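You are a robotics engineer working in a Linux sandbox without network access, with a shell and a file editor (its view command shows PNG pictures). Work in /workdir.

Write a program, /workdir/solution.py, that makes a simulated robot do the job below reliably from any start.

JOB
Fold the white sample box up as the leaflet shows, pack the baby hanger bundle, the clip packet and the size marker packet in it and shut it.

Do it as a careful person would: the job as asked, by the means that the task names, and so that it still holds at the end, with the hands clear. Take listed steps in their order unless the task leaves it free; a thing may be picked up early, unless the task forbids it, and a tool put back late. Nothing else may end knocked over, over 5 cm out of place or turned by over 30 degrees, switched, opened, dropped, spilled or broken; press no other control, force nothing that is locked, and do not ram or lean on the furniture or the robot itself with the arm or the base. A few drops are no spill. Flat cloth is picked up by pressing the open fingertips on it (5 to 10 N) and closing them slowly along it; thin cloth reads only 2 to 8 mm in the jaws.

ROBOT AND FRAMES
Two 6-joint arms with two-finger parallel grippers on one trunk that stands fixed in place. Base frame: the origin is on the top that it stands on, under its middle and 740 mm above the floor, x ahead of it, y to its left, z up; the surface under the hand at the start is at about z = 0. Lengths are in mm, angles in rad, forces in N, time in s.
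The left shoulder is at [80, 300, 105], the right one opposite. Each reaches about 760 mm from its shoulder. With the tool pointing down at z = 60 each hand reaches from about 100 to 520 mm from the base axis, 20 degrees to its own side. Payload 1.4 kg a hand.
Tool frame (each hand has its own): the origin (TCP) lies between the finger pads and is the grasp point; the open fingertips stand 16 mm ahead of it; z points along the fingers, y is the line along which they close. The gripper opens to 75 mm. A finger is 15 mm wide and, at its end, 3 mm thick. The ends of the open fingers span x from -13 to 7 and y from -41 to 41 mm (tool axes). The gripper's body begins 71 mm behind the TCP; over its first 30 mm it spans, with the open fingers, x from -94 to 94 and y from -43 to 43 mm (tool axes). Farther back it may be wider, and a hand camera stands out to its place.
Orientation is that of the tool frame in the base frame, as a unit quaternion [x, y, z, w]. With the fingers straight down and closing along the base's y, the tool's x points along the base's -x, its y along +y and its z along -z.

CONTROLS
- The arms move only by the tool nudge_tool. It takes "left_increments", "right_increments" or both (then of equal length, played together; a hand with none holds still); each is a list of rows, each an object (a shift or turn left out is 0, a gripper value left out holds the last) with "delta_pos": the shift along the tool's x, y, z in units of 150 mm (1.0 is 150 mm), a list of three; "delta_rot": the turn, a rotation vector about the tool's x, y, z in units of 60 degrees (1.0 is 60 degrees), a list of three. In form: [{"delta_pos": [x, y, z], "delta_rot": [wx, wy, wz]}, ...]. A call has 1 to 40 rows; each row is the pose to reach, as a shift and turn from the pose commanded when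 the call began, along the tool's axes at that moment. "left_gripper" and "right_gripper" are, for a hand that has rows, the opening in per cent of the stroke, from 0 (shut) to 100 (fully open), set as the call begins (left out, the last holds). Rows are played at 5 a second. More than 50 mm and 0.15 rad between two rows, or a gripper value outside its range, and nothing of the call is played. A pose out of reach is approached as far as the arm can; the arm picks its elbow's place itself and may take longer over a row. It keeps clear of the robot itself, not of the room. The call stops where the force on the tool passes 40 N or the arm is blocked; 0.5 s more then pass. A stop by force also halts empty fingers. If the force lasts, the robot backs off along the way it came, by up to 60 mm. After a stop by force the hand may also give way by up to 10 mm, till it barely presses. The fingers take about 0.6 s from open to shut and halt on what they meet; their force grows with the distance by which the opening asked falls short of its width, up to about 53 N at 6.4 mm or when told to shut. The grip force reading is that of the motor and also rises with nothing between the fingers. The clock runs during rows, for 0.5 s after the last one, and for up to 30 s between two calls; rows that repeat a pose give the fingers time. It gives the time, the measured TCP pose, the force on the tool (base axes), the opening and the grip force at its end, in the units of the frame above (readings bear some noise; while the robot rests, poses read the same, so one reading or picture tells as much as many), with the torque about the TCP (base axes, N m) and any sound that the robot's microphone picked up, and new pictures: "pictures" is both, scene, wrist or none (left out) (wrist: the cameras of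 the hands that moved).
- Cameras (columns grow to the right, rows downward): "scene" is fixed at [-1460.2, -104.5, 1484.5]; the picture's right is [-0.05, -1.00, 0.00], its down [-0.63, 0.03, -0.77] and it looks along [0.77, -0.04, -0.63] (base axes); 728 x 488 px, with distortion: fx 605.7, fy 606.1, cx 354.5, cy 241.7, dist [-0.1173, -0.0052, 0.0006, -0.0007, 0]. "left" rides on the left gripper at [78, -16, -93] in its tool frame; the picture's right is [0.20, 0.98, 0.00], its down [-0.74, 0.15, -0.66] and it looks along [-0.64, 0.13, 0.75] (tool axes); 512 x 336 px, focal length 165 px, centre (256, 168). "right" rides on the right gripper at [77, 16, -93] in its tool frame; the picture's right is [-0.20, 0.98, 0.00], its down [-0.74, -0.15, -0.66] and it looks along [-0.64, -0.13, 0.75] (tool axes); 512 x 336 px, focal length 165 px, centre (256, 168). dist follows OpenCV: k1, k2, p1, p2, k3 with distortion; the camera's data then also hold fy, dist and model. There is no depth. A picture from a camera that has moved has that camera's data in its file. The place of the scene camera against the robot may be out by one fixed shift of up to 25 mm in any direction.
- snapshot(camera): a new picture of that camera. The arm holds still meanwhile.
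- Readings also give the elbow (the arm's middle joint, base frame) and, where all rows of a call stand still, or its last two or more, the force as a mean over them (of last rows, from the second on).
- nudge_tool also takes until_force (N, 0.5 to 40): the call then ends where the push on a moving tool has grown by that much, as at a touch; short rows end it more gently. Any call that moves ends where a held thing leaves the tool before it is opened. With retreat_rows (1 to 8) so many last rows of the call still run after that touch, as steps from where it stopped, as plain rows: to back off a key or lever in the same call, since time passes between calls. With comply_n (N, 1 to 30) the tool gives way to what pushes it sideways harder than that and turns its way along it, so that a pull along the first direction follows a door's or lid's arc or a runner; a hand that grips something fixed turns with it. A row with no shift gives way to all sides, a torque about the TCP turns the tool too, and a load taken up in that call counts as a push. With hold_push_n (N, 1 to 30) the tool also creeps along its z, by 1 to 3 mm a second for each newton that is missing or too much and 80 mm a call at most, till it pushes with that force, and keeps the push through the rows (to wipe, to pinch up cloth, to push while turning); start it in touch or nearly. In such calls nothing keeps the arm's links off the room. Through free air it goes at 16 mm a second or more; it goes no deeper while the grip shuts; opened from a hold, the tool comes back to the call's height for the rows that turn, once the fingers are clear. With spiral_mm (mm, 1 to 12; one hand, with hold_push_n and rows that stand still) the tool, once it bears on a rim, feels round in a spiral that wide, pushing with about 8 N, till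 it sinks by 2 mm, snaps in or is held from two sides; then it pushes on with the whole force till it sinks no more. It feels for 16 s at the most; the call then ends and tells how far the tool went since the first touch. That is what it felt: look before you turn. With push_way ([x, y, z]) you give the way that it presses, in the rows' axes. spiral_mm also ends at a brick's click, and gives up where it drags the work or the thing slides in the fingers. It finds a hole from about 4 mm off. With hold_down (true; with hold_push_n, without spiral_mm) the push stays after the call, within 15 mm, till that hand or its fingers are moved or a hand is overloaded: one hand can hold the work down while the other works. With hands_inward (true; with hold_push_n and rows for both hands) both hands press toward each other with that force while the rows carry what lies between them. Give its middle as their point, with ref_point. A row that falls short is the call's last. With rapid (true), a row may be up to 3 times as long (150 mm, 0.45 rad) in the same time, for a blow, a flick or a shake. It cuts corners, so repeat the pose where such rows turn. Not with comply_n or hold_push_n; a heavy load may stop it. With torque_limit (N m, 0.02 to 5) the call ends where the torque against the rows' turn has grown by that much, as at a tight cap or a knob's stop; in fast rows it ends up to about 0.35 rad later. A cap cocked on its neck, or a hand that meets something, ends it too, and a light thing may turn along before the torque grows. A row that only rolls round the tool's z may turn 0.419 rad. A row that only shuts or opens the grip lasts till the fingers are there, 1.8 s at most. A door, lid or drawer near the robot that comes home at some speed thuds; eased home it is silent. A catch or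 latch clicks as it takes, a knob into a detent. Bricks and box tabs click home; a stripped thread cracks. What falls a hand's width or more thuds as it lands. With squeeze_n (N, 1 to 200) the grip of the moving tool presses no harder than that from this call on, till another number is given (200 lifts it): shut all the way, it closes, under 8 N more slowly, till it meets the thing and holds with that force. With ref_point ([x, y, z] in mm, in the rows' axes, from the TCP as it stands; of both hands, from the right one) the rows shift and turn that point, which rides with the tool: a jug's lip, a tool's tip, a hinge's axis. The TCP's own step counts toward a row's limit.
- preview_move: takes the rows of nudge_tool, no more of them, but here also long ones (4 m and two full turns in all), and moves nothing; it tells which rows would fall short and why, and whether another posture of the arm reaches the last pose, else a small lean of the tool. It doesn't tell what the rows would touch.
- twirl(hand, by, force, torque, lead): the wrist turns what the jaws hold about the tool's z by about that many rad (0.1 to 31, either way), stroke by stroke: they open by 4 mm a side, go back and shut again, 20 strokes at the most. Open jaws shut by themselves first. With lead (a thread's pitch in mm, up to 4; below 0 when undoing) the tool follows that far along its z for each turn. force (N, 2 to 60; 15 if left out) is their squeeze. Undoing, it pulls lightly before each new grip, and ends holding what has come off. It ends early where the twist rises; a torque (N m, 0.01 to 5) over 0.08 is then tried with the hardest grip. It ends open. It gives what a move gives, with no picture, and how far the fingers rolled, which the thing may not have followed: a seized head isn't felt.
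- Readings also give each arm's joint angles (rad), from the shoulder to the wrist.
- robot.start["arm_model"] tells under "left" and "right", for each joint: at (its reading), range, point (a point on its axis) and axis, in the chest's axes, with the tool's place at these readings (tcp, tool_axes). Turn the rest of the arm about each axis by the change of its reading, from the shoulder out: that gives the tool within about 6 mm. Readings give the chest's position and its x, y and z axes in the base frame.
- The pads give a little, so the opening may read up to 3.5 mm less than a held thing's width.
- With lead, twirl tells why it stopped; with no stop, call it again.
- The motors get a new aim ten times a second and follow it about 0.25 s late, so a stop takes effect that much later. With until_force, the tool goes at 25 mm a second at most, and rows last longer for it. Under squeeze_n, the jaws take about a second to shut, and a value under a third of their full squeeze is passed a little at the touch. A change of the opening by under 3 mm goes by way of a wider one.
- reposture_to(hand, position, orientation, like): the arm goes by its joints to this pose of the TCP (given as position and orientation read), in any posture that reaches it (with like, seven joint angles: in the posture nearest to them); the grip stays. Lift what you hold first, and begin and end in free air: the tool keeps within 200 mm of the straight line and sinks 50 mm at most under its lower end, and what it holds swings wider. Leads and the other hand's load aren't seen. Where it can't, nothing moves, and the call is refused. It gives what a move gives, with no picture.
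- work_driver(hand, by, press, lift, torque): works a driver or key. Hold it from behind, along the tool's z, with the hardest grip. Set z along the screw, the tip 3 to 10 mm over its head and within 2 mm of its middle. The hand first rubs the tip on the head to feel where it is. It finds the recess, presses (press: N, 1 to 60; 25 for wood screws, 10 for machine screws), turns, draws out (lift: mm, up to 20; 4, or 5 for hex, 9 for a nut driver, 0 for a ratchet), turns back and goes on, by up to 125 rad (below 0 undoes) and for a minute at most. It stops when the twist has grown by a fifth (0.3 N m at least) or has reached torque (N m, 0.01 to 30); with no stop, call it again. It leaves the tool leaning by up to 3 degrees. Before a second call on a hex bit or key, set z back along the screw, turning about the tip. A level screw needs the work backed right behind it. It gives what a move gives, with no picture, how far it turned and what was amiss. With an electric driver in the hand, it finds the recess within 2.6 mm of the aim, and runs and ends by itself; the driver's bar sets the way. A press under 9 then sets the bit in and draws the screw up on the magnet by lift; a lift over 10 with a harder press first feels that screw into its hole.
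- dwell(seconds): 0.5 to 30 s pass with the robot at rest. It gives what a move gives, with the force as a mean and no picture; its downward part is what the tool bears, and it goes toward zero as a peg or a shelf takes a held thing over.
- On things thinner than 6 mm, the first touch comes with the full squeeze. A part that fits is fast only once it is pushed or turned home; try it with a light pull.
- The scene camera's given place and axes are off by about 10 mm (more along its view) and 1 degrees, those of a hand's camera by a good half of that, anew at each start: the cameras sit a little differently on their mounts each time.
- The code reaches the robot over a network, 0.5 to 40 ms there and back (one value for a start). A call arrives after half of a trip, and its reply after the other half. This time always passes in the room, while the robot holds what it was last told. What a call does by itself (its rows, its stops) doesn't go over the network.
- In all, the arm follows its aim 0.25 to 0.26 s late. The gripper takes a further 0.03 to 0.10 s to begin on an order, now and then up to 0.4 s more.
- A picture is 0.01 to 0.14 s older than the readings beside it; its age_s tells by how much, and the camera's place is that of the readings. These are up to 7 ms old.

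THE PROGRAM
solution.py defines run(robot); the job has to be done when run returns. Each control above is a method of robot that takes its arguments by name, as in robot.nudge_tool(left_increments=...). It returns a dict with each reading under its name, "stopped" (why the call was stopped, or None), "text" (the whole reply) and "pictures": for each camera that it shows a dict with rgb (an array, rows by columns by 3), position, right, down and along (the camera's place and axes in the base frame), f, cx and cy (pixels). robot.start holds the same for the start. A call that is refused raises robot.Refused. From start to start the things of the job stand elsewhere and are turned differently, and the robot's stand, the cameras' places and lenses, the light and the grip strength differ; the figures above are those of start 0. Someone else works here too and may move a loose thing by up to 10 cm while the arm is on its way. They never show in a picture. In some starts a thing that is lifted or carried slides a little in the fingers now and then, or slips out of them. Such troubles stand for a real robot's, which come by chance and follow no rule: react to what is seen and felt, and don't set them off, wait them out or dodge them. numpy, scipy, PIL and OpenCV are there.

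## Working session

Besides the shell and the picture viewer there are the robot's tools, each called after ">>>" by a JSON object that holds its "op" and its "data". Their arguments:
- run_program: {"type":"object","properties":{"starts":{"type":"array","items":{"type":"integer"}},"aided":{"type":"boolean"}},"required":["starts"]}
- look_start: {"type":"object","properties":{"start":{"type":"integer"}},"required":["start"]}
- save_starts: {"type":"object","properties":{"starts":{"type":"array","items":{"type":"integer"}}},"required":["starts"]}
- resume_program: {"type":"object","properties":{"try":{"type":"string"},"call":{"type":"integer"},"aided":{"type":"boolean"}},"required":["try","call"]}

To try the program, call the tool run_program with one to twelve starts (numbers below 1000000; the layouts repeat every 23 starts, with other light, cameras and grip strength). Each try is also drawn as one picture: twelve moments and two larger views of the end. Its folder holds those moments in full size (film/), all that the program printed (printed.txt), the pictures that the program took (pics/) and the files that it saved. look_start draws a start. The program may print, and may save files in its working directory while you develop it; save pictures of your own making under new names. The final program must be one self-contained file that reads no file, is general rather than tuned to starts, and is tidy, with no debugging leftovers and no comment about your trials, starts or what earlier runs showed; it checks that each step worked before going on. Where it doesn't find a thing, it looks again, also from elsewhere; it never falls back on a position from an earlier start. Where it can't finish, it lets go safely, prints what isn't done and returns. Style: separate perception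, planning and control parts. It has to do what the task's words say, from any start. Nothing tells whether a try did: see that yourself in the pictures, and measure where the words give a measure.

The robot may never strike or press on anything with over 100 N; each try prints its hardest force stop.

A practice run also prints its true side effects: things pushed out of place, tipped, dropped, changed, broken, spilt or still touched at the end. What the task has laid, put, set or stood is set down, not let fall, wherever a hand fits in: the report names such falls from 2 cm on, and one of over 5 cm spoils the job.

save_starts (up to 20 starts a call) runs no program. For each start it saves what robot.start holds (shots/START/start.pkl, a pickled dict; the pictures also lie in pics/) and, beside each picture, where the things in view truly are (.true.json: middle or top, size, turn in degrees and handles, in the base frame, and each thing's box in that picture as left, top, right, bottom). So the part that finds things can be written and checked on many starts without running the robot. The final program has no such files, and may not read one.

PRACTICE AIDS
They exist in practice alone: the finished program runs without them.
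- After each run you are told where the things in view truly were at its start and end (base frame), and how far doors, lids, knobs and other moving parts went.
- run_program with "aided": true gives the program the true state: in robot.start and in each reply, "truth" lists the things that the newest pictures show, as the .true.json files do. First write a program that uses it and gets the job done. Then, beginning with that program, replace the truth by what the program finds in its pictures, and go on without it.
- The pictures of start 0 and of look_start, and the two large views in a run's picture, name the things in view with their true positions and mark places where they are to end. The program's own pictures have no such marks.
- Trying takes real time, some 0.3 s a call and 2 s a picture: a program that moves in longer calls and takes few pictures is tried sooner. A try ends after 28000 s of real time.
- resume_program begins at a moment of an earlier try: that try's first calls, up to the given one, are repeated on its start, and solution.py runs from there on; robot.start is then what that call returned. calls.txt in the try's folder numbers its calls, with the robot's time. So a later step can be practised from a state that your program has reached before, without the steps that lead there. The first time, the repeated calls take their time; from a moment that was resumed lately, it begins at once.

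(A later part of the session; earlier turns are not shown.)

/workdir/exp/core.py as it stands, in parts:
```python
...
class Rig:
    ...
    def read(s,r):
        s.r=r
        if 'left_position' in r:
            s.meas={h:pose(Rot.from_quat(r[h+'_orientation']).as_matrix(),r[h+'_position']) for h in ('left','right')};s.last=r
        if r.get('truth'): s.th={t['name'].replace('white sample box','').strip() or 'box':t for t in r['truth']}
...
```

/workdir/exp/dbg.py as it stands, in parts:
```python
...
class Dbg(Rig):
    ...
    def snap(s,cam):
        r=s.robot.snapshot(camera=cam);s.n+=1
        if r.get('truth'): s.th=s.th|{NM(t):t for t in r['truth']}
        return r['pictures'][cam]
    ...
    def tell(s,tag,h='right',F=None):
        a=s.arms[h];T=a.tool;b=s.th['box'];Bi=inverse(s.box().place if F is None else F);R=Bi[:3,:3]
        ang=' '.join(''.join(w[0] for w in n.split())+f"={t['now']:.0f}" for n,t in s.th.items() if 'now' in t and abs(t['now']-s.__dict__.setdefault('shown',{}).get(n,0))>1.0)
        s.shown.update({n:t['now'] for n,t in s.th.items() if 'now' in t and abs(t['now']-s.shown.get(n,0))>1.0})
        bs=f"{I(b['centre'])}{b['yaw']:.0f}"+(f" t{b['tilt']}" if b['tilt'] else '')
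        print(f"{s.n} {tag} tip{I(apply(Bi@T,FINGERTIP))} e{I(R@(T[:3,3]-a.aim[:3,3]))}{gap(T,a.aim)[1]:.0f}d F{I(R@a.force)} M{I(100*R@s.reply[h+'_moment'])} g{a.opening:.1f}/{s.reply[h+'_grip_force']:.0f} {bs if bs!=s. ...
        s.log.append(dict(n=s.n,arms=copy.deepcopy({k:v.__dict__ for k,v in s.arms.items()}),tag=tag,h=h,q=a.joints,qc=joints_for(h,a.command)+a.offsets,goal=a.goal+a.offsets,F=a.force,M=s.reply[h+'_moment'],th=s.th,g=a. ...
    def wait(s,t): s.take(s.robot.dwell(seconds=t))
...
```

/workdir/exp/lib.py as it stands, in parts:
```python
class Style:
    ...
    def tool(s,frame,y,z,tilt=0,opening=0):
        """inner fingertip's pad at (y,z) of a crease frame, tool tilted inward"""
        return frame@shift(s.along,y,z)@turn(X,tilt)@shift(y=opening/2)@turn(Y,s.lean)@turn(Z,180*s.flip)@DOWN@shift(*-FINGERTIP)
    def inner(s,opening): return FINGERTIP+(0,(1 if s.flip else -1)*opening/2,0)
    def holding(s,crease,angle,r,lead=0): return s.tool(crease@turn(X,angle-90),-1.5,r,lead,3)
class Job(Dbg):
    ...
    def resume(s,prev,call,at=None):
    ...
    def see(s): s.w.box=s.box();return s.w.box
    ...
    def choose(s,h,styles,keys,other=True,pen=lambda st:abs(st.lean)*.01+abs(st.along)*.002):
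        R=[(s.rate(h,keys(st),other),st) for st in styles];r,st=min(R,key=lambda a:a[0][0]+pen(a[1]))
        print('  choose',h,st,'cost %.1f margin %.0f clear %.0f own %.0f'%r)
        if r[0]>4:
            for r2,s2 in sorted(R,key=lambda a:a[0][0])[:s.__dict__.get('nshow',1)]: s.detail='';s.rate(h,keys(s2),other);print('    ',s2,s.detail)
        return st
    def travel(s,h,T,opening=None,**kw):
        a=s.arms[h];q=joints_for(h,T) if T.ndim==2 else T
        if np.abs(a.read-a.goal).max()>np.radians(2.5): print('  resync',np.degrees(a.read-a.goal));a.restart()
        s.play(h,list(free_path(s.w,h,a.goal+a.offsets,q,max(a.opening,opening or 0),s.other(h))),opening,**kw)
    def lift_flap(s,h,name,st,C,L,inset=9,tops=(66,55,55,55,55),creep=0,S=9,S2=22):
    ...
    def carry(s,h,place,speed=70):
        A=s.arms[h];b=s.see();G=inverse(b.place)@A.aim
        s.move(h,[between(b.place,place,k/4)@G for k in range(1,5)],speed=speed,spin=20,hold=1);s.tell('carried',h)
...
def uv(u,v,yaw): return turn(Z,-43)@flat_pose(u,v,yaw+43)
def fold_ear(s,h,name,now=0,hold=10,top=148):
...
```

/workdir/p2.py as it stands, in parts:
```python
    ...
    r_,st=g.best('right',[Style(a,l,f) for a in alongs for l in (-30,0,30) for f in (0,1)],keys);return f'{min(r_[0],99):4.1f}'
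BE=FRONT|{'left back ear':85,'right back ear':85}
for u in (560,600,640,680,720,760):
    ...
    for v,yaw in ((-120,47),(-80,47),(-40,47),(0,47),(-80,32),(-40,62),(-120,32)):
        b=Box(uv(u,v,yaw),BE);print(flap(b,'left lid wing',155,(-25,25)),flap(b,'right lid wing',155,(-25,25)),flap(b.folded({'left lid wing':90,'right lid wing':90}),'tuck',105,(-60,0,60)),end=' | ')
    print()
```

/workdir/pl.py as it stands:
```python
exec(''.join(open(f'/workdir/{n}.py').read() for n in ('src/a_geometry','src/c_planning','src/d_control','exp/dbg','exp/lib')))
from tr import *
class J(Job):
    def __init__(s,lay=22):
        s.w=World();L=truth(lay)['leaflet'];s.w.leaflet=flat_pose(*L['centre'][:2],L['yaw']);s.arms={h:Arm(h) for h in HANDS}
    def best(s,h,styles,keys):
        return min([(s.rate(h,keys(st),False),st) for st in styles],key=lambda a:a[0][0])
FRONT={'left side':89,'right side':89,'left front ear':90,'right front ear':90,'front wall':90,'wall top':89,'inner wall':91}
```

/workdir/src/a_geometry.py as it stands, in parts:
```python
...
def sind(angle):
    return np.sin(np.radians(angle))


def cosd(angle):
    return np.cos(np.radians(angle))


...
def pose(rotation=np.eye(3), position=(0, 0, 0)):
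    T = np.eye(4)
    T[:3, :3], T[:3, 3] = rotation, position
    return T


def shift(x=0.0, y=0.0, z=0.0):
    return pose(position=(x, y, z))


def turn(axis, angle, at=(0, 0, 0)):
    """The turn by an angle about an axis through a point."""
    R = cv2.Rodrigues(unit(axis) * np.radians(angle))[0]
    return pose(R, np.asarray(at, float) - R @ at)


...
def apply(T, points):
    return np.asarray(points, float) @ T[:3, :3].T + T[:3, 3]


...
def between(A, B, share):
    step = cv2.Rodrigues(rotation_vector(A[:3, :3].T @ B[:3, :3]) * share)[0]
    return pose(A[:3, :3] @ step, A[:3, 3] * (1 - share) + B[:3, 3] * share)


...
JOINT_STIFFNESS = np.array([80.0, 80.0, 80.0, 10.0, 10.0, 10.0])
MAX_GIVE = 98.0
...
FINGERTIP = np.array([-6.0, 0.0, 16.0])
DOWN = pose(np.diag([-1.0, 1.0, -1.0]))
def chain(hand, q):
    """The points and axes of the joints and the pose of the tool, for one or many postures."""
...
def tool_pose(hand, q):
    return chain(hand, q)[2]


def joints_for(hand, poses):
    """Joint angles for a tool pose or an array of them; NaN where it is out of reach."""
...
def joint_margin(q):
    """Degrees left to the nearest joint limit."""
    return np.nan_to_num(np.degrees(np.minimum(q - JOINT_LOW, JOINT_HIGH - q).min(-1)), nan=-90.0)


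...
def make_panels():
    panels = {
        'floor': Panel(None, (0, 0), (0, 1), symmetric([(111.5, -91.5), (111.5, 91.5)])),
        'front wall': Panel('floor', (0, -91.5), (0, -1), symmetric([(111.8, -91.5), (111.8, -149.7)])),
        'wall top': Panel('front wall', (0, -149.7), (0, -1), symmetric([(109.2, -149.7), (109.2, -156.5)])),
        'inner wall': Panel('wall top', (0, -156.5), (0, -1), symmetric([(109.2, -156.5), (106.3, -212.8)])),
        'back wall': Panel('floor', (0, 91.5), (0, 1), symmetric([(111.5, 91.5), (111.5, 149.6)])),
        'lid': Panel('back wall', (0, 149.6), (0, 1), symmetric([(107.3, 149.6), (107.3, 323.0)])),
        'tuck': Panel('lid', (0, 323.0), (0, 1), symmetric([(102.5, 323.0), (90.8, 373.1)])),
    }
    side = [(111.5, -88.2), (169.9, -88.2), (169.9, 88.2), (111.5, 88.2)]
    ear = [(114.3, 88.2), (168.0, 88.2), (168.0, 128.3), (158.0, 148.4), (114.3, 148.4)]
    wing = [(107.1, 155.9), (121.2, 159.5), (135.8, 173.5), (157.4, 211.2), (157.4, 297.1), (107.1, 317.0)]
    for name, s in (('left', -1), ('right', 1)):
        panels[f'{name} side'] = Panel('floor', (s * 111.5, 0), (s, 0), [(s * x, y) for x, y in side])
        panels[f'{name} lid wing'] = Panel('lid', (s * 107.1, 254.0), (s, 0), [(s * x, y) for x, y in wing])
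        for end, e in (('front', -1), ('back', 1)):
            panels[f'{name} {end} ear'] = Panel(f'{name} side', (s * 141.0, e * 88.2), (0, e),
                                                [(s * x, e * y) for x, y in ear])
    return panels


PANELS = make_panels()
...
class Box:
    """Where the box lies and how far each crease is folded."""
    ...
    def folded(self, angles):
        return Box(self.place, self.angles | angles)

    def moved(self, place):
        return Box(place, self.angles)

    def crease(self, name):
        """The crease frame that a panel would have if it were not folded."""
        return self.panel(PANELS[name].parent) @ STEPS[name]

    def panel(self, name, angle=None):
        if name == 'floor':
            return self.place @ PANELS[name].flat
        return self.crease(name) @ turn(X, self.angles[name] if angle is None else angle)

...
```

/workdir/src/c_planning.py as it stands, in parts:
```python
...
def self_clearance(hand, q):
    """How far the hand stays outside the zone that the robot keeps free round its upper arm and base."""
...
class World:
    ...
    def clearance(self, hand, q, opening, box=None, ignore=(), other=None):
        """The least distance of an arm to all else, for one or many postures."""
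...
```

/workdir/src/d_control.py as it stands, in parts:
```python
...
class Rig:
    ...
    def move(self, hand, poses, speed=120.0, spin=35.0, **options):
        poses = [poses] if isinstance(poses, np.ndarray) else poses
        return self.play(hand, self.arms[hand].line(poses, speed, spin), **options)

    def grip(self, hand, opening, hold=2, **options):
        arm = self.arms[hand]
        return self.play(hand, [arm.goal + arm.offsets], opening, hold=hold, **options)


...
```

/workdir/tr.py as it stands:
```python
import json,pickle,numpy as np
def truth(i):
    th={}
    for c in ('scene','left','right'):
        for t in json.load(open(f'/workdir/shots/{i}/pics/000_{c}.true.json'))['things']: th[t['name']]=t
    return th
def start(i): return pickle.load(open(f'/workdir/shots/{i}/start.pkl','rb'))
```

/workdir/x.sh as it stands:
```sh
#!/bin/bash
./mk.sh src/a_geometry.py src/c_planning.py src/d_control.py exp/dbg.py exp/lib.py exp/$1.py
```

```bash
cd /workdir; cat > p3.py <<'E'
exec(open('pl.py').read())
import sys
BE=FRONT|{'left back ear':85,'right back ear':85,'left lid wing':90,'right lid wing':90,'tuck':55}
def pointing(place,p,pitch,yaw,roll):
    # fingertip at p, pointing to the box's front, pitched down, yawed about z
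    return pose(place[:3,:3],p)@turn(Z,yaw)@turn(X,pitch-90)@turn(Z,roll-90)@DOWN@shift(*-FINGERTIP)
def cost(g,h,T,op,b,ign=()):
    q=joints_for(h,T);m=joint_margin(q);c=g.w.clearance(h,q,op,b,ign)
    return np.minimum(m,c*.6)
for lay in (22,9):
  g=J(lay)
  for u,v,yaw in ((400,0,47),(440,0,47),(480,0,47),(440,0,35),(480,-30,32),(520,-40,25),(440,-20,20),(480,-60,15),(400,0,30)):
    P=uv(u,v,yaw);out=[]
    for al,la,s in ((30,0,140),(42,0,120),(65,0,120),(90,0,120),(90,40,110),(90,72,100),(90,72,-20)):
        b=Box(P,BE|{'back wall':al,'lid':la});best=(-99,)
        O=list(itertools.product((0,40,80) if s>0 else (0,40),(-15,0,15,30,45,60,75),(0,-15,-30,-45),(0,)))
        T=np.array([pointing(P,apply(b.panel('lid'),(x,s,-1.5)) if s>0 else apply(P,(x,93,40)),p,y,r) for x,p,y,r in O])
        c=cost(g,'left',T,0,b);k=c.argmax();out.append(f'{c[k]:3.0f}{O[k][:3]}')
    # right: hold front wall, push tuck
    b=Box(P,BE|{'back wall':90,'lid':25});C=b.crease('front wall')
    S=[Style(a,l,f) for a in (-60,-30,0,30,60) for l in (-45,-30,-15,0,15,30,45) for f in (0,1)]
    T=np.array([st.tool(C,-8.5,35,0,10) for st in S]);c=np.minimum(cost(g,'right',T,10,b,['front wall','inner wall','wall top','left front ear','right front ear']),cost(g,'right',T,10,b.folded({'lid':0,'back wall':60}),['front wall','inner wall','wall top','left front ear','right front ear']));out.append(f'| {c.max():.0f}{S[c.argmax()]}')
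    b=Box(P,BE|{'back wall':90,'lid':70,'tuck':108});p=apply(b.panel('tuck'),(0,30,-1.5))
    O=list(itertools.product((-60,-30,0),(-30,-15,0,15,30),(0,90,180,270)))
    T=np.array([pose(P[:3,:3],p+P[:3,0]*x)@turn(X,12)@turn(Y,l)@turn(Z,r)@DOWN@shift(*-FINGERTIP) for x,l,r in O]);c=cost(g,'right',T,0,b,['tuck','lid']);out.append(f'{c.max():.0f}{O[c.argmax()]}')
    print(lay,(u,v,yaw),' '.join(out).replace(', ',','))
E
time python3 p3.py
```

```text
22 (400, 0, 47)  -0(80,75,0)  -1(40,75,-15)   7(0,0,0)  16(80,0,0)  15(0,30,0)  12(80,45,0)   8(40,45,0) | 17(s30 l45 f1) 22(0,-30,270)
22 (440, 0, 47)  -0(40,75,0)  -1(0,75,-15)   7(40,0,0)  16(40,0,0)  15(40,30,0)  12(80,45,0)   8(0,45,0) | 16(s30 l45 f1) 19(0,-30,270)
22 (480, 0, 47)  -0(0,75,0)  -1(80,75,-15)   7(0,0,0)  16(0,0,0)  15(80,30,0)   8(40,30,0)   8(40,45,0) | 15(s30 l45 f1) 14(0,-30,270)
22 (440, 0, 35)  -0(80,75,0)  -1(0,75,-15)   7(40,0,0)  16(0,0,0)  15(80,30,0)   8(80,30,0)   8(40,45,0) | 14(s30 l45 f1) 23(0,-30,270)
22 (480, -30, 32)  -0(40,75,0)  -1(80,75,-15)   7(40,0,0)  16(80,0,0)  15(80,30,0)   8(80,30,0)   8(0,45,0) | 15(s30 l45 f1) 22(0,-30,270)
22 (520, -40, 25)  -0(80,75,0)  -2(0,15,0)   9(80,-15,0)  16(0,0,0)  12(0,15,0)   4(80,15,0)   8(0,45,0) | 14(s30 l45 f1) 22(0,-30,270)
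22 (440, -20, 20)  -0(40,75,0)  -1(40,75,-15)   7(40,0,0)  16(40,0,0)  15(40,30,0)   8(0,30,0)   8(40,45,0) | 14(s30 l45 f1) 23(0,-30,270)
22 (480, -60, 15)  -0(80,75,0)  -2(40,15,0)   7(0,0,0)  16(80,0,0)  12(40,15,0)   4(0,15,0)   8(40,45,0) | 14(s30 l45 f1) 23(0,-30,270)
22 (400, 0, 30)  -0(80,75,0)  -1(80,75,-15)   7(80,0,0)  16(40,0,0)  15(40,30,0)  12(40,45,0)   8(0,45,0) | 14(s30 l45 f1) 23(0,-30,270)
9 (400, 0, 47)  -0(80,75,0)  -1(40,75,-15)   7(0,0,0)  16(80,0,0)  15(0,30,0)  12(80,45,0)   8(40,45,0) | 17(s30 l45 f1) 22(0,-30,270)
9 (440, 0, 47)  -0(40,75,0)  -1(0,75,-15)   7(40,0,0)  16(40,0,0)  15(40,30,0)  12(80,45,0)   8(0,45,0) | 16(s30 l45 f1) 19(0,-30,270)
9 (480, 0, 47)  -0(0,75,0)  -1(80,75,-15)   7(0,0,0)  16(0,0,0)  15(80,30,0)   8(40,30,0)   8(40,45,0) | 15(s30 l45 f1) 14(0,-30,270)
9 (440, 0, 35)  -0(80,75,0)  -1(0,75,-15)   7(40,0,0)  16(0,0,0)  15(80,30,0)   8(80,30,0)   8(40,45,0) | 14(s30 l45 f1) 23(0,-30,270)
9 (480, -30, 32)  -0(40,75,0)  -1(80,75,-15)   7(40,0,0)  16(80,0,0)  15(80,30,0)   8(80,30,0)   8(0,45,0) | 15(s30 l45 f1) 22(0,-30,270)
9 (520, -40, 25)  -0(80,75,0)  -2(0,15,0)   9(80,-15,0)  16(0,0,0)  12(0,15,0)   4(80,15,0)   8(0,45,0) | 14(s30 l45 f1) 22(0,-30,270)
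9 (440, -20, 20)  -0(40,75,0)  -1(40,75,-15)   7(80,0,0)  16(40,0,0)  15(40,30,0)   8(0,30,0)   8(40,45,0) | 14(s30 l45 f1) 23(0,-30,270)
9 (480, -60, 15)  -0(80,75,0)  -2(80,15,0)   7(80,0,0)  16(80,0,0)  12(40,15,0)   4(0,15,0)   8(40,45,0) | 14(s30 l45 f1) 23(0,-30,270)
9 (400, 0, 30)  -0(80,75,0)  -1(80,75,-15)   7(80,0,0)  16(40,0,0)  15(40,30,0)  12(40,45,0)   8(0,45,0) | 14(s30 l45 f1) 23(0,-30,270)
real	0m8.719s
user	0m8.185s
sys	0m0.454s
```

```bash
cd /workdir; sed -i 's/(0,-15,-30,-45),(0,)))/(0,-15,-30,-45),(-90,90)))/; s/{O\[k\]\[:3\]}/{O[k]}/; s/for lay in (22,9)/for lay in (22,)/; s/(30,0,140),(42,0,120)/(25,0,160),(35,0,150),(45,0,140)/' p3.py; python3 p3.py | cut -d'|' -f1
```

```text
22 (400, 0, 47)   2(80,30,-15,-90)   1(80,30,0,90)   5(80,15,0,-90)  14(0,0,0,90)  16(80,0,0,-90)  16(0,45,0,-90)  14(40,60,-30,-90)  13(0,30,0,-90) 
22 (440, 0, 47)   4(80,30,0,-90)   4(80,15,0,-90)   9(80,0,0,-90)  14(80,0,0,90)  16(80,0,0,90)  16(80,45,0,-90)  13(40,45,0,-90)  13(0,30,0,-90) 
22 (480, 0, 47)   7(80,15,0,-90)   4(0,0,-30,-90)   9(0,0,0,90)  14(0,0,0,-90)  16(40,0,0,-90)  16(80,45,0,90)  13(80,45,0,90)  13(0,30,0,-90) 
22 (440, 0, 35)   4(0,30,0,-90)   4(0,15,0,-90)   9(0,0,0,-90)  14(0,0,0,90)  16(40,0,0,90)  16(80,45,0,90)  13(40,45,0,90)  13(0,30,0,-90) 
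22 (480, -30, 32)   7(0,15,0,-90)   6(40,0,0,-90)   9(40,0,0,-90)  14(0,0,0,90)  16(0,0,0,-90)  16(40,30,0,-90)  10(0,30,0,-90)  13(0,30,0,90) 
22 (520, -40, 25)   7(80,15,0,-90)   7(0,0,0,-90)   9(0,0,0,90)  14(0,0,0,90)  16(0,0,0,90)  14(40,15,0,90)   6(40,15,0,90)  13(0,30,0,-90) 
22 (440, -20, 20)   5(80,15,-15,90)   5(80,0,-15,90)   6(40,0,-15,90)  13(0,0,0,90)  16(0,0,0,-90)  16(40,45,0,-90)  13(0,45,0,90)  11(0,30,0,90) 
22 (480, -60, 15)   7(0,15,0,90)   7(0,0,0,90)   5(0,15,0,90)  14(0,0,0,90)  16(0,0,0,90)  16(0,30,0,90)  10(0,30,0,-90)  13(0,30,0,90) 
22 (400, 0, 30)   3(0,30,0,-90)   1(80,0,-45,90)   5(0,15,0,-90)  14(0,0,0,-90)  16(0,0,0,90)  16(40,45,0,-90)  13(0,45,0,90)  13(0,30,0,90) 
```

```bash
cd /workdir; grep -v choose runs/030_start12/printed.txt | head -30 | cut -c1-150; cat >> exp/lib.py <<'E'
WALLS={'left side':3,'right side':3,'front wall':10}
def wall_tool(b,name,st,r=34):
    if name=='front wall': return st.tool(b.crease(name),-8.3,r,0,10)
    return st.holding(b.crease(name),b.angles[name],r)
def shove(s,h,place,extra=None,walls=('left side','right side'),release=True):
    b=s.see();S=[(n,Style(a,l,f)) for n in walls for a in (-55,-25,0,25,55) for l in (-45,-30,-15,0,15,30,45) for f in (0,1)]
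    def keys(o):
        n,st=o;ig=[n,'inner wall','wall top','left front ear','right front ear'] if n=='front wall' else [n]
        K=[(wall_tool(b,n,st,75),30,b,ig)]+[(wall_tool(bb,n,st),30,bb,ig) for bb in (b.moved(between(b.place,place,k)) for k in (0,.5,1))]+[(wall_tool(b.moved(place),n,st,75),30,b.moved(place),ig)]
        return K+(extra(n,st,ig) if extra else [])
    n,st=s.choose(h,S,keys,pen=lambda o:abs(o[1].lean)*.01)
    s.travel(h,wall_tool(b,n,st,80),36,squeeze_n=200);s.move(h,wall_tool(b,n,st),speed=60);s.grip(h,0,hold=3);s.tell('grip',h)
    s.carry(h,place)
    if release: s.grip(h,24,hold=1);s.move(h,wall_tool(s.see(),n,st,80));s.tell('out',h);s.see()
    return n,st
Job.shove=shove
def fold_wing(s,h,name,over=162,r=34,tilt=46):
    b=s.see();C=b.crease(name);L=PANELS[name].length;ig=[name]
    def planted(st,a,g):
        y,z=r*cosd(a)+1.5*sind(a),r*sind(a)-1.5*cosd(a);return st.tool(C,y-g*cosd(tilt),z-g*sind(tilt),tilt,g)
    G=(r*sind(over)-1.5*cosd(over)-1.5)/sind(tilt)-3
    keys=lambda st:[(shift(z=18)@st.tool(C,-9,1.5,-3,75),75,b,ig),(st.tool(C,-9,1.5,-3,75),75,b,ig,(-Z*22,st.inner(75))),(st.tool(C,0,1.5,60,L),L,b,ig,(-Z*22,st.inner(L))),(st.holding(C,72,r),30,b,ig),(planted(st,over,G),G,b,ig),(st.holding(C,90,L+25),20,b,ig)]
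    st=s.choose(h,[Style(a,l,f) for a in (-25,0,25) for l in (-30,-15,0,15,30) for f in (0,1)],keys)
    s.lift_flap(h,name,st,C,L,tops=(60,55,55,55,55))
    s.move(h,st.tool(C,0,1.5,32,3),spin=25,push=(-Z*15,FINGERTIP),hold=1);s.tell('deep',h)
    s.move(h,st.tool(C,0,1.5,-12,3),spin=35,push=(-Z*5,FINGERTIP));s.tell('back',h)
    C=s.see().crease(name)
    s.grip(h,30,squeeze_n=200,hold=1);s.move(h,st.holding(C,73,r),speed=60);s.tell('up',h);s.grip(h,0,hold=3);s.tell('regrip',h)
    s.move(h,[st.holding(C,t,r) for t in np.linspace(73,90+tilt,5)[1:]],spin=25,push=(-Z*3,FINGERTIP));s.tell('over',h)
    s.move(h,planted(st,over,G),opening=G,speed=25,push=(-Z*9,FINGERTIP),hold=3);s.tell('plant',h);s.wait(6);s.tell('held',h)
    s.move(h,[st.holding(C,t,r) for t in (135,115,95)],spin=35);s.tell('rest',h);s.grip(h,24,hold=1);s.move(h,st.holding(C,92,L+25));s.tell('out',h);s.see()
Job.fold_wing=fold_wing
E
cat > exp/x21.py <<'E'
def main(robot):
    g=Job(robot);g.resume('046_start12',301);h='right';A=g.arms[h];s=g;g.tell('s')
    s.move(h,shift(z=60)@A.aim);s.move('left',shift(z=60)@s.arms['left'].aim);s.travel('left',shift(330,200,130)@turn(Z,-20)@DOWN)
    s.shove(h,uv(745,-45,60))
    for n in ('right back ear','left back ear'):
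        for k in range(3):
            now=g.see().angles[n]
            if now<80: g.fold_ear(h,n,now,hold=20)
    for n in ('right lid wing','left lid wing'): s.fold_wing(h,n)
    s.snap('right');s.tell('end')
E
./x.sh x21; python3 exp/fake.py 046_start12 -1 2>&1 | tail -30
```

```text
4 s tip[116 -7 87] e[0 0 0]0d F[1 0 0] M[-3 -1 -1] g20 [319 -381 2]48 rs=84 rbe=-1 ls=80
     (s-55 l30 f1) m[48 43 22] c[59 15 -16] own[83 71 101]
8 over tip[-85 -53 24] e[4 -6 6]3d F[-5 1 10] M[32 -113 3] g5 [325 -382 2]50 ls=144 lfe=-11 lbe=-11
10 rest 0 tip[-110 -55 36] e[0 -1 1]0d F[1 -5 1] M[7 5 -8] g30 [317 -385 2]48 ls=85 lfe=-3 lbe=-3
12 over tip[-82 -54 25] e[5 -5 7]2d F[-5 1 9] M[30 -103 14] g4 [324 -384 2]49 ls=144 lfe=-12 lbe=-12
14 rest 0 tip[-111 -56 37] e[1 -1 1]1d F[1 -3 1] M[2 3 -10] g30 [318 -385 2]48 ls=85 lfe=-4 lbe=-4
16 over tip[-82 -54 26] e[5 -7 7]2d F[-4 0 8] M[47 -98 -14] g4 [327 -385 2]49 ls=144 lfe=-12 lbe=-12
18 rest 0 tip[-109 -55 38] e[0 -2 2]1d F[1 -3 0] M[-5 2 -7] g30 [320 -389 2]47 ls=85 lfe=-4 lbe=-4
20 over tip[-81 -54 26] e[5 -6 7]2d F[-4 0 9] M[42 -96 -9] g5 [327 -387 2]49 ls=144 lfe=-12 lbe=-13
21 held tip[-78 -54 21] e[7 -4 3]2d F[-3 0 6] M[25 -35 2] g2 [326 -387 2]48 ls=151 lfe=-40 lbe=-40
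23 rest 10 tip[-110 -55 38] e[1 -2 3]1d F[1 -3 0] M[-2 -3 -7] g30 [321 -389 2]48 ls=88 lfe=-20 lbe=-20
25 over tip[-79 -54 23] e[5 -4 5]2d F[-4 2 9] M[12 -73 6] g3 [325 -390 2]49 ls=148 lfe=-26 lbe=-26
28 held tip[-77 -55 21] e[5 -3 2]1d F[-1 0 5] M[20 -30 5] g2 [324 -390 2]48 ls=152 lfe=-43 lbe=-44
30 rest 30 tip[-110 -54 39] e[0 -1 3]1d F[1 -2 0] M[4 2 -5] g30 [321 -392 2]48 ls=88 lfe=-23 lbe=-23
32 over tip[-78 -54 23] e[6 -4 5]2d F[-3 2 8] M[14 -68 8] g3 [325 -393 2]49 ls=149 lfe=-28 lbe=-28
38 held tip[-77 -54 21] e[6 -4 2]1d F[-2 0 5] M[14 -26 5] g2 [324 -393 2]49 ls=152 lfe=-45 lbe=-45
40 rest 60 tip[-105 -55 39] e[0 -1 4]1d F[1 -2 0] M[-3 4 -6] g30 [317 -398 2]48 ls=89 lfe=-24 lbe=-24
42 end tip[-105 -54 85] e[2 -1 3]1d F[1 -1 -3] M[-6 4 -6] g30  
  choose right ('right side', (s-55 l-15 f0)) cost 0.0 margin 15 clear 20 own 111
  choose right (90, 0, 0, 148) cost 0.0 margin 18 clear 33 own 36
  choose right (90, 0, 0, 148) cost 0.0 margin 18 clear 33 own 36
  choose right (90, 0, 0, 148) cost 0.0 margin 18 clear 33 own 36
  choose right (120, 1, 0, 95) cost 59.7 margin 3 clear -14 own -13
     (120, 1, 0, 95) m[3 13 13 24 4] c[-12 -13 -7 20 -14] own[-13 -6 -4 21 -13]
  choose right (120, 1, 0, 95) cost 59.7 margin 3 clear -14 own -13
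     (120, 1, 0, 95) m[3 13 13 24 4] c[-12 -13 -7 20 -14] own[-13 -6 -4 21 -13]
  choose right (120, 1, 0, 95) cost 59.7 margin 3 clear -14 own -13
     (120, 1, 0, 95) m[3 13 13 24 4] c[-12 -13 -7 20 -14] own[-13 -6 -4 21 -13]
  choose right (s-25 l-30 f1) cost 31.5 margin 6 clear -29 own -17
     (s-25 l-30 f1) m[19 40 28 6 31 8] c[25 7 -29 36 -26 56] own[114 122 0 96 -17 78]
  choose right (s-25 l-30 f1) cost 1002.0 margin -2 clear -99 own -99
     (s-25 l-30 f1) 
sim 190.80000000000004 cpu 20.155231475830078
```

```bash
cd /workdir; cat > exp/fast.py <<'E'
def joint_gives(hand,q,force,point):
    points,axes,tool=chain(hand,q);p=np.einsum('nij,nj->ni',tool[:,:3,:3],point)+tool[:,:3,3]
    give=(np.cross((p[:,None]-points)/1000,force[:,None])*axes).sum(-1)/JOINT_STIFFNESS
    d=np.linalg.norm(tool_pose(hand,q+give)[:,:3,3]-tool[:,:3,3],axis=1)
    return give*np.minimum(1,MAX_GIVE/np.maximum(d,1))[:,None]
class Plans:
    def __init__(s,h,options,keys):
        s.h,s.options=h,options;K=[keys(o) for o in options];s.first=K[0];s.T=np.array([[k[0] for k in ks] for ks in K])
        s.push=[np.array([ks[j][4] for ks in K]) if len(k)>4 else None for j,k in enumerate(K[0])]
    def rate(s,w,M=np.eye(4),other=None,offsets=0):
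        q=joints_for(s.h,M@s.T);m=joint_margin(q);cost=np.where(m.min(1)<0,1000-m.min(1),0.);ok=np.flatnonzero(cost==0);s.det=np.zeros(m.shape+(3,))
        for j,k in enumerate(s.first):
            if not len(ok): break
            qq=q[ok,j];c=w.clearance(s.h,qq,k[1],k[2].moved(M@k[2].place),k[3] if len(k)>3 else (),other)
            qc=qq-offsets+(0 if s.push[j] is None else joint_gives(s.h,qq,s.push[j][ok,0]@M[:3,:3].T,s.push[j][ok,1]))
            v=np.stack([joint_margin(qc),c,self_clearance(s.h,qc)],1);s.det[ok,j]=v;v=v-(1,0,0)
            cost[ok]+=(np.maximum(0,1-v/(12,20,20))**2+5*(v<0)).sum(1)
        return cost
    def best(s,w,M=np.eye(4)):
        c=s.rate(w,M);k=c.argmin();return c[k],s.options[k],s.det[k].T
E
cat > p4.py <<'E'
exec(open('pl.py').read());exec(open('exp/fast.py').read())
g=J(22)
BE=FRONT|{'left back ear':85,'right back ear':85}
def wing(b,name,over=162,r=34,tilt=46,top=60,alongs=(-25,0,25)):
    C=b.crease(name);L=PANELS[name].length;ig=[name]
    def planted(st,a,g):
        y,z=r*cosd(a)+1.5*sind(a),r*sind(a)-1.5*cosd(a);return st.tool(C,y-g*cosd(tilt),z-g*sind(tilt),tilt,g)
    G=(r*sind(over)-1.5*cosd(over)-1.5)/sind(tilt)-3
    keys=lambda st:[(st.tool(C,-9,1.5,-3,75),75,b,ig,(-Z*22,st.inner(75))),(st.tool(C,0,1.5,top,L),L,b,ig,(-Z*22,st.inner(L))),(planted(st,over,G) if name!='tuck' else st.tool(C,0,1.5,15,3),G,b,ig),(st.holding(C,90,L+25),20,b,ig)]
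    return Plans('right',[Style(a,l,f) for a in alongs for l in (-30,-15,0,15,30) for f in (0,1)],keys)
def ear(b,name,now=0,top=148):
    C=b.crease(name);up=np.sign(C[2,0]);ig=[name,PANELS[name].parent]
    def T(o,ang,depth=30,twist=0):
        st=Style(up*(27-depth),o[0]*up,o[1]);r=30 if st.holding(C,ang,30)[:3,0]@b.panel(name,ang)[:3,1]<0 else 46
        return st.holding(C,ang,r,twist)
    keys=lambda o:[(T(o,now,-12,o[2]),40,b,ig),(T(o,now,30,o[2]),40,b,ig),(T(o,(now+o[2]+top)/2),3,b,ig),(T(o,top+2),3,b,ig),(T(o,.63*top-10,-12),20,b,ig)]
    return Plans('right',list(itertools.product((60,75,90,105,120),(0,1),(0,12,24))),keys)
if __name__=='__main__':
  b0=Box(np.eye(4),FRONT);b1=Box(np.eye(4),BE);b2=b1.folded({'right lid wing':92});b3=b2.folded({'left lid wing':92})
  P={'rbe':ear(b0,'right back ear'),'lbe':ear(b0,'left back ear'),'lbe95':ear(b0,'left back ear',0,80),'lbe2':ear(b0,'left back ear',38),'rw':wing(b1,'right lid wing'),'lw':wing(b2,'left lid wing'),'tuck':wing(b3,'tuck',alongs=(-60,-30,0,30,60))}
  for n,p in P.items():
    print(n,' u=560..840 step 40 | v=-120,-80,-40,0')
    for yaw in (20,35,50,65,80):
        print(yaw,' | '.join(' '.join('%2.0f'%min(99,p.best(g.w,uv(u,v,yaw))[0]) for u in range(560,841,40)) for v in (-120,-80,-40,0)))
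E
time python3 p4.py
```

```text
rbe  u=560..840 step 40 | v=-120,-80,-40,0
20  0  0  0  0 99 99 99 99 |  0  0  0  1 99 99 99 99 |  0  0  0 99 99 99 99 99 | 16 15 15 99 99 99 99 99
35  0  0  0  0  1 99 99 99 |  0  0  0  0 12 99 99 99 |  0  0  0  1 99 99 99 99 |  0  1  1 99 99 99 99 99
50  0  1 99 99 99 99 99 99 |  0  0  2 99 99 99 99 99 |  0  0  1  6 99 99 99 99 |  0  0  0  1 99 99 99 99
65 12 99 99 99 99 99 99 99 | 99 99 99 99 99 99 99 99 |  1 99 99 99 99 99 99 99 |  1  2 99 99 99 99 99 99
80 82 99 99 99 99 99 99 99 | 99 99 99 99 99 99 99 99 | 99 99 99 99 99 99 99 99 | 99 99 99 99 99 99 99 99
lbe  u=560..840 step 40 | v=-120,-80,-40,0
20 17  0  0  1 99 99 99 99 |  0  0  0  0  1  1  3 99 |  0  0  0  0  0  0  2 99 |  0  0  0  0  0  0  1 99
35 81 99 99 99 99 99 99 99 | 43 31 99 99 99 99 99 99 |  3  0  2 99 99 99 99 99 |  0  0  0  2 99 99 99 99
50 99 99 99 99 99 99 99 99 | 99 99 99 99 99 99 99 99 | 99 99 99 99 99 99 99 99 | 30 99 99 99 99 99 99 99
65  0  1  1 99 99 99 99 99 |  6 99 99 99 99 99 99 99 | 99 99 99 99 99 99 99 99 | 99 99 99 99 99 99 99 99
80  0  0  0  0 12 99 99 99 |  0  0  0  0  2 99 99 99 |  0  1  6  6  7 99 99 99 |  6  7 99 99 99 99 99 99
lbe95  u=560..840 step 40 | v=-120,-80,-40,0
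20  0  0  0  0  0  0  0  1 |  0  0  0  0  0  0  1  1 |  0  0  0  0  0  0  1 99 |  0  0  0  0  0  0  0 99
35  0  0  0  0  0  0  0  1 |  0  0  0  0  0  0  0 99 |  0  0  0  0  0  0  0 99 |  0  0  0  0  0  0  0 99
50  0  0  0  0  0  0  0  0 |  0  0  0  0  0  0  0  1 |  0  0  0  0  0  0  0 99 |  0  0  0  0  0  0  0 99
65  0  0  0  0  0  0  0  0 |  0  0  0  0  0  0  0  0 |  0  0  0  0  0  0  0  0 |  0  0  0  0  0  0  0 99
80  0  0  0  0  0  0  0  0 |  0  0  0  0  0  0  0  0 |  0  0  0  0  0  0  0  0 |  0  0  0  0  0  0  0 99
lbe2  u=560..840 step 40 | v=-120,-80,-40,0
20  0  0  0  0  0  0  0  1 |  0  0  0  0  0  0  0  0 |  0  0  0  0  0  0  0  0 |  0  0  0  0  0  0  0  0
35  0  0  0  0  0  0  1 99 |  0  0  0  0  0  0  0 99 |  0  0  0  0  0  0  0 99 |  0  0  0  0  0  0  0 99
50  1  1  1  2 99 99 99 99 |  0  0  0  1  2  2 99 99 |  0  0  0  0  0  1 99 99 |  0  0  0  0  0  1 99 99
65  0  1  1 99 99 99 99 99 |  3 99 99 99 99 99 99 99 |  1 99 99 99 99 99 99 99 |  0  0  1 99 99 99 99 99
80  0  0  0  0  7 99 99 99 |  0  0  0  0  2 99 99 99 |  0  1  6  6  7 99 99 99 |  6  7 13 99 99 99 99 99
rw  u=560..840 step 40 | v=-120,-80,-40,0
20  9  8  1  1  1  2  8 12 | 17 11 10 11 12 19 24 44 | 28 22 22 34 45 63 87 99 | 56 56 66 91 99 99 99 99
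35  8  2  1  1  0  0  0  0 |  8  7  1  1  0  1  1  1 | 17 11 10 10 10 11 11 11 | 29 22 22 22 23 28 30 36
50 29  9  2  0  0  0  0  0 | 20  1  1  0  0  0  0  0 |  8  1  1  0  0  0  0  0 | 17 10  9  8  8  8  7  7
65 37 15  7  0  0  0  0  0 | 26 15 13  0  0  0  0  0 | 21 14  1  0  0  0  0  0 | 13  1  0  0  0  0  0  0
80 69 57 37 26 12 13  1  1 | 42 18 18  1  1  0  1  1 | 15  9  0  0  0  0  0  0 | 15 14  0  0  0  0  0  0
lw  u=560..840 step 40 | v=-120,-80,-40,0
20 72 58 44 33 29 29 99 99 | 39 99 99 99 99 99 99 99 | 99 99 99 99 99 99 99 99 | 99 99 99 99 99 99 99 99
35 73 26 20  2  1  1  1  0 | 70 47 27 22 13  6  1  1 | 72 57 27 28 16  7  6  1 | 33 35 35 37 42 14 13 12
50 35 15  8  0  0  0  0  0 | 47 17  2  0  0  0  0  0 | 41 27  8  0  0  0  0  0 | 51 21  9  1  1  0  0  0
65 29  9  1  0  0  0  0  0 | 21 14  2  0  0  0  0  0 | 16 15  1  0  0  0  0  0 | 17  7  0  0  0  0  0  0
80 19  7  1  1  0  0  0  0 | 22  2  1  0  0  0  0  0 | 20  2  1  0  0  0  0  0 | 14  1  0  0  0  0  0  0
tuck  u=560..840 step 40 | v=-120,-80,-40,0
20  1  0  0  0  0  0  1  1 |  0  0  0  0  0  0  1  1 |  0  0  1  1  0  1  1  1 |  1  1  7  7  7  2  1  2
35 14 14 20 19 16  8 99 99 |  8  8  8  8  6  1 99 99 |  0  0  0  0  0  1  1 99 |  0  0  0  0  1  1  1 99
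50 44 44 84 44 26 99 99 99 | 22 22 43 34 33 99 99 99 | 14 21 31 28 14 99 99 99 |  8 10 17 13 10 99 99 99
65 43 34 39 25 14 28 99 99 | 74 60 57 39 29 99 99 99 | 47 73 83 33 99 99 99 99 | 29 57 39 31 99 99 99 99
80 14 14 10  6  2  1  1 99 | 15 14 20 14  8  1 32 99 | 24 34 28 15  8 36 99 99 | 51 48 30 22 33 99 99 99
real	0m26.882s
user	0m26.687s
sys	0m0.140s
```

```bash
cd /workdir
cat >> exp/lib.py <<'E'
def fold_tuck(s,h,name='tuck'):
    b=s.see();C=b.crease(name);L=PANELS[name].length;ig=[name]
    keys=lambda st:[(shift(z=18)@st.tool(C,-9,1.5,-3,75),75,b,ig),(st.tool(C,-9,1.5,-3,75),75,b,ig,(-Z*22,st.inner(75))),(st.tool(C,0,1.5,60,L),L,b,ig,(-Z*22,st.inner(L))),(st.holding(C,90,L+25),20,b,ig)]
    st=s.choose(h,[Style(a,l,f) for a in (-60,-30,0,30,60) for l in (-30,-15,0,15,30) for f in (0,1)],keys)
    s.lift_flap(h,name,st,C,L,tops=(60,45,35,35,35))
    s.move(h,st.tool(C,0,1.5,18,3),spin=25,push=(-Z*15,FINGERTIP),hold=1);s.tell('deep',h)
    s.move(h,st.tool(C,0,1.5,-12,3),spin=35,push=(-Z*5,FINGERTIP));s.tell('back',h)
    s.grip(h,60,squeeze_n=200,hold=1);s.move(h,st.holding(C,90,L+25));s.tell('out',h);s.see()
Job.fold_tuck=fold_tuck
E
cat > exp/x21.py <<'E'
def main(robot):
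    g=Job(robot);g.resume('046_start12',301);h='right';A=g.arms[h];s=g;g.tell('s')
    s.move(h,shift(z=60)@A.aim);s.move('left',shift(z=60)@s.arms['left'].aim);s.travel('left',shift(260,250,130)@turn(Z,-20)@DOWN)
    s.shove(h,uv(600,-35,30))
    for n in ('right back ear','left back ear'):
        for k in range(2):
            now=g.see().angles[n]
            if now<80: g.fold_ear(h,n,now,hold=20)
    s.fold_tuck(h)
    s.shove(h,uv(700,-85,50))
    for n in ('right lid wing','left lid wing'): s.fold_wing(h,n)
    s.snap('right');s.tell('end')
E
./x.sh x21; python3 exp/fake.py 046_start12 -1 2>&1 | tail -30
```

```text
  choose right ('left side', (s0 l0 f1)) cost 0.0 margin 15 clear 40 own 50
  choose right (90, 0, 0, 148) cost 0.0 margin 18 clear 33 own 36
  choose right (90, 0, 0, 148) cost 0.0 margin 18 clear 33 own 36
  choose right (120, 1, 0, 95) cost 59.7 margin 3 clear -14 own -13
     (120, 1, 0, 95) m[3 13 13 24 4] c[-12 -13 -7 20 -14] own[-13 -6 -4 21 -13]
  choose right (120, 1, 0, 95) cost 59.7 margin 3 clear -14 own -13
     (120, 1, 0, 95) m[3 13 13 24 4] c[-12 -13 -7 20 -14] own[-13 -6 -4 21 -13]
  choose right (s60 l15 f0) cost 0.8 margin 8 clear 5 own 50
  choose right ('left side', (s-25 l15 f1)) cost 0.0 margin 15 clear 38 own 53
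  choose right (s-25 l-30 f1) cost 31.5 margin 6 clear -29 own -17
     (s-25 l-30 f1) m[19 40 28 6 31 8] c[25 7 -29 36 -26 56] own[114 122 0 96 -17 78]
  choose right (s-25 l-30 f1) cost 1002.0 margin -2 clear -99 own -99
     (s-25 l-30 f1) 
sim 180.10000000000005 cpu 15.117981433868408
```

>>> {"op": "resume_program", "data": {"try": "046_start12", "call": 301, "aided": true}}

```text
start 12: the program ran to its end; ended at 808 s after 46 calls; force stops 0; side effects: samples lid is still touched; picture: runs/047_start12/film.png
truly, at the start (base frame, mm): white sample box middle [320.0, -315.0, 2.0], turned 53.0 degrees; baby hanger bundle middle [210.0, 102.0, 8.0], turned 49.0 degrees; white sample box inside top [319.0, -314.0, 3.0], turned 53.0 degrees; clip packet middle [310.0, 314.0, 9.0], turned -21.0 degrees; size marker packet middle [537.0, -549.0, 9.0], turned -139.0 degrees; white sample box right side middle [405.0, -203.0, 2.0], turned to 0.0 degrees (shut 90.0, open 0.0); white sample box front wall middle [417.0, -388.0, 2.0], turned to -0.0 degrees (shut 90.0, open 0.0); white sample box right front ear middle [499.0, -274.0, 2.0], turned to -0.0 degrees (shut 90.0, open 0.0); white sample box wall top middle [443.0, -408.0, 2.0], turned to -0.0 degrees (shut 90.0, open 0.0); white sample box inner wall middle [468.0, -427.0, 2.0], turned to -0.0 degrees (shut 90.0, open 0.0); white sample box back wall middle [224.0, -242.0, 2.0], turned to -0.0 degrees (shut 90.0, open 0.0); white sample box right back ear middle [311.0, -132.0, 2.0], turned to 0.0 degrees (shut 90.0, open 0.0); leaflet middle [572.0, -137.0, 133.0], turned -34.0 degrees; white sample box left side middle [236.0, -427.0, 2.0], turned to 0.0 degrees (shut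 90.0, open 0.0); white sample box left front ear middle [330.0, -498.0, 2.0], turned to -0.0 degrees (shut 90.0, open 0.0); white sample box left back ear middle [142.0, -356.0, 2.0], turned to 0.0 degrees (shut 90.0, open 0.0)
truly, at the end (base frame, mm): white sample box middle [451.0, -486.0, 2.0], turned 26.0 degrees; baby hanger bundle middle [210.0, 102.0, 8.0], turned 49.0 degrees; clip packet middle [310.0, 314.0, 9.0], turned -21.0 degrees; size marker packet middle [542.0, -570.0, 9.0], turned -153.0 degrees; white sample box lid flap middle [297.0, -175.0, 2.0], turned to 0.3 degrees (shut 90.0, open 0.0); white sample box lid middle [346.0, -274.0, 1.0], turned to -0.0 degrees (shut 90.0, open 0.0); white sample box left lid wing middle [228.0, -329.0, 2.0], turned to 0.5 degrees (shut 90.0, open 0.0); white sample box right lid wing middle [461.0, -213.0, 2.0], turned to 0.4 degrees (shut 90.0, open 0.0); white sample box back wall middle [398.0, -378.0, 2.0], turned to -0.0 degrees (shut 90.0, open 0.0); white sample box left back ear middle [331.0, -434.0, 31.0], turned to 67.0 degrees (shut 90.0, open 0.0); white sample box right back ear middle [484.0, -367.0, 30.0], turned to 82.1 degrees (shut 90.0, open 0.0); leaflet middle [585.0, -128.0, 133.0], turned -37.0 degrees; white sample box left side middle [351.0, -536.0, 31.0], turned to 89.5 degrees (shut 90.0, open 0.0); white sample box right side middle [551.0, -436.0, 31.0], turned to 90.2 degrees (shut 90.0, open 0.0); white sample box inner wall middle [489.0, -562.0, 31.0], turned to 91.1 degrees (shut 90.0, open 0.0); white sample box wall top middle [491.0, -565.0, 60.0], turned to 88.2 degrees (shut 90.0, open 0.0)
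truly, parts that move: white sample box right side turns from 90 (shut) to 0 (open) degrees: 0 at the start, 0 to 90.2 on the way, 90.2 at the end; white sample box front wall turns from 90 (shut) to 0 (open) degrees: -0 at the start, -0 to 90.5 on the way, 89.5 at the end; white sample box right front ear turns from 90 (shut) to 0 (open) degrees: -0 at the start, -0 to 90 on the way, 89.6 at the end; white sample box wall top turns from 90 (shut) to 0 (open) degrees: -0 at the start, -0 to 89.4 on the way, 88.2 at the end; white sample box inner wall turns from 90 (shut) to 0 (open) degrees: -0 at the start, -0 to 120.3 on the way, 91.1 at the end; white sample box back wall turns from 90 (shut) to 0 (open) degrees: -0 at the start, -0.4 to 0.6 on the way, -0 at the end; white sample box right back ear turns from 90 (shut) to 0 (open) degrees: 0 at the start, -16 to 148.1 on the way, 82.1 at the end; white sample box left side turns from 90 (shut) to 0 (open) degrees: 0 at the start, 0 to 89.5 on the way, 89.5 at the end
302 s tip[-34 -87 28] e[1 1 0]0d F[-1 2 -2] M[-3 -1 0] g40.3/0 [293 -391 2]45 wt=88 iw=91 fw=90 rfe=90 ls=89 rbe=-15 rs=89 lfe=90 lbe=-24
  choose right ('left side', (s0 l0 f1)) cost 0.0 margin 15 clear 40 own 50
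308 grip tip[-109 2 32] e[1 1 -4]1d F[1 1 3] M[0 7 -1] g2.1/50 [292 -391 2]45 lbe=-46
309 carried tip[-110 0 34] e[-1 2 -2]1d F[-3 5 -1] M[-14 -3 29] g2.1/50 [411 -432 2]31 
311 out tip[-108 -5 77] e[4 -4 -5]1d F[0 1 -2] M[-11 7 -9] g24.0/0  
  choose right (90, 0, 0, 148) cost 0.1 margin 10 clear 28 own 115
313 at tip[124 134 28] e[0 2 0]0d F[0 0 1] M[1 5 8] g40.1/0  
314 grip tip[126 132 27] e[1 1 -1]0d F[0 0 5] M[-28 8 -6] g2.0/50 [412 -432 2]32 
316 over tip[76 50 28] e[1 2 0]0d F[-3 4 -1] M[-11 4 -10] g2.0/50 [445 -433 2]46 rbe=135
319 out tip[68 102 65] e[4 -1 -6]1d F[-1 0 -2] M[-2 -8 5] g20.2/0 [448 -436 2]45 rbe=70
  choose right (90, 0, 0, 148) cost 0.1 margin 10 clear 52 own 116
321 at tip[69 104 28] e[0 0 0]0d F[0 -1 3] M[1 6 1] g40.1/0  
322 grip tip[70 103 27] e[1 -1 -1]1d F[0 -1 4] M[-4 -12 0] g2.1/50  
323 over tip[86 45 27] e[0 1 -1]0d F[-4 5 -1] M[-3 0 -7] g2.1/50 [450 -432 2]47 rbe=148
326 out tip[66 93 64] e[4 -1 -6]1d F[-1 0 -1] M[-4 -6 7] g20.2/0 [453 -433 2]46 rbe=82
  choose right (90, 1, 0, 95) cost 0.1 margin 10 clear 52 own 92
328 at tip[-145 122 25] e[0 2 -2]1d F[0 0 2] M[10 0 3] g40.1/0  
329 grip tip[-144 120 24] e[0 0 -4]0d F[0 -1 3] M[-2 -12 2] g2.2/50 [452 -434 2]46 
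330 over tip[-64 86 25] e[-2 -1 -3]1d F[-2 4 -2] M[0 -7 7] g2.2/50 [453 -443 2]44 lbe=94
333 out tip[-76 117 68] e[0 -6 -2]1d F[0 1 -3] M[-7 1 -9] g20.0/0 [454 -443 2]44 lbe=46
  choose right (90, 0, 12, 148) cost 0.0 margin 18 clear 52 own 115
335 at tip[-92 110 26] e[-2 1 -3]0d F[0 0 1] M[4 1 -5] g52.1/0  
336 grip tip[-88 103 25] e[0 0 -3]0d F[-4 4 0] M[0 3 4] g2.1/50 [455 -444 2]43 lbe=58
337 over tip[-93 70 26] e[0 0 -2]0d F[-4 5 -1] M[-4 -2 3] g2.1/50 [455 -486 2]27 lbe=133
340 out tip[-82 96 69] e[3 -6 -2]2d F[-1 0 -3] M[-7 -1 -3] g20.0/0 [453 -487 2]27 lbe=67
  choose right (s0 l0 f0) cost 0.3 margin 17 clear 9 own 73
344 pinch tip[-9 349 -5] e[-3 2 -6]2d F[1 1 29] M[-49 -15 -1] g72.6/6 [452 -486 2]26 
345 lift tip[-6 348 2] e[0 -9 -6]3d F[-2 2 21] M[-90 -14 -10] g69.1/0 [451 -486 2]26 
346 lift tip[-5 346 7] e[0 -9 -7]4d F[-1 2 24] M[-83 -22 -17] g68.6/0  
347 lift tip[-5 343 14] e[0 -9 -7]4d F[-2 2 27] M[-79 -24 -9] g68.1/0  
FAIL slip
```

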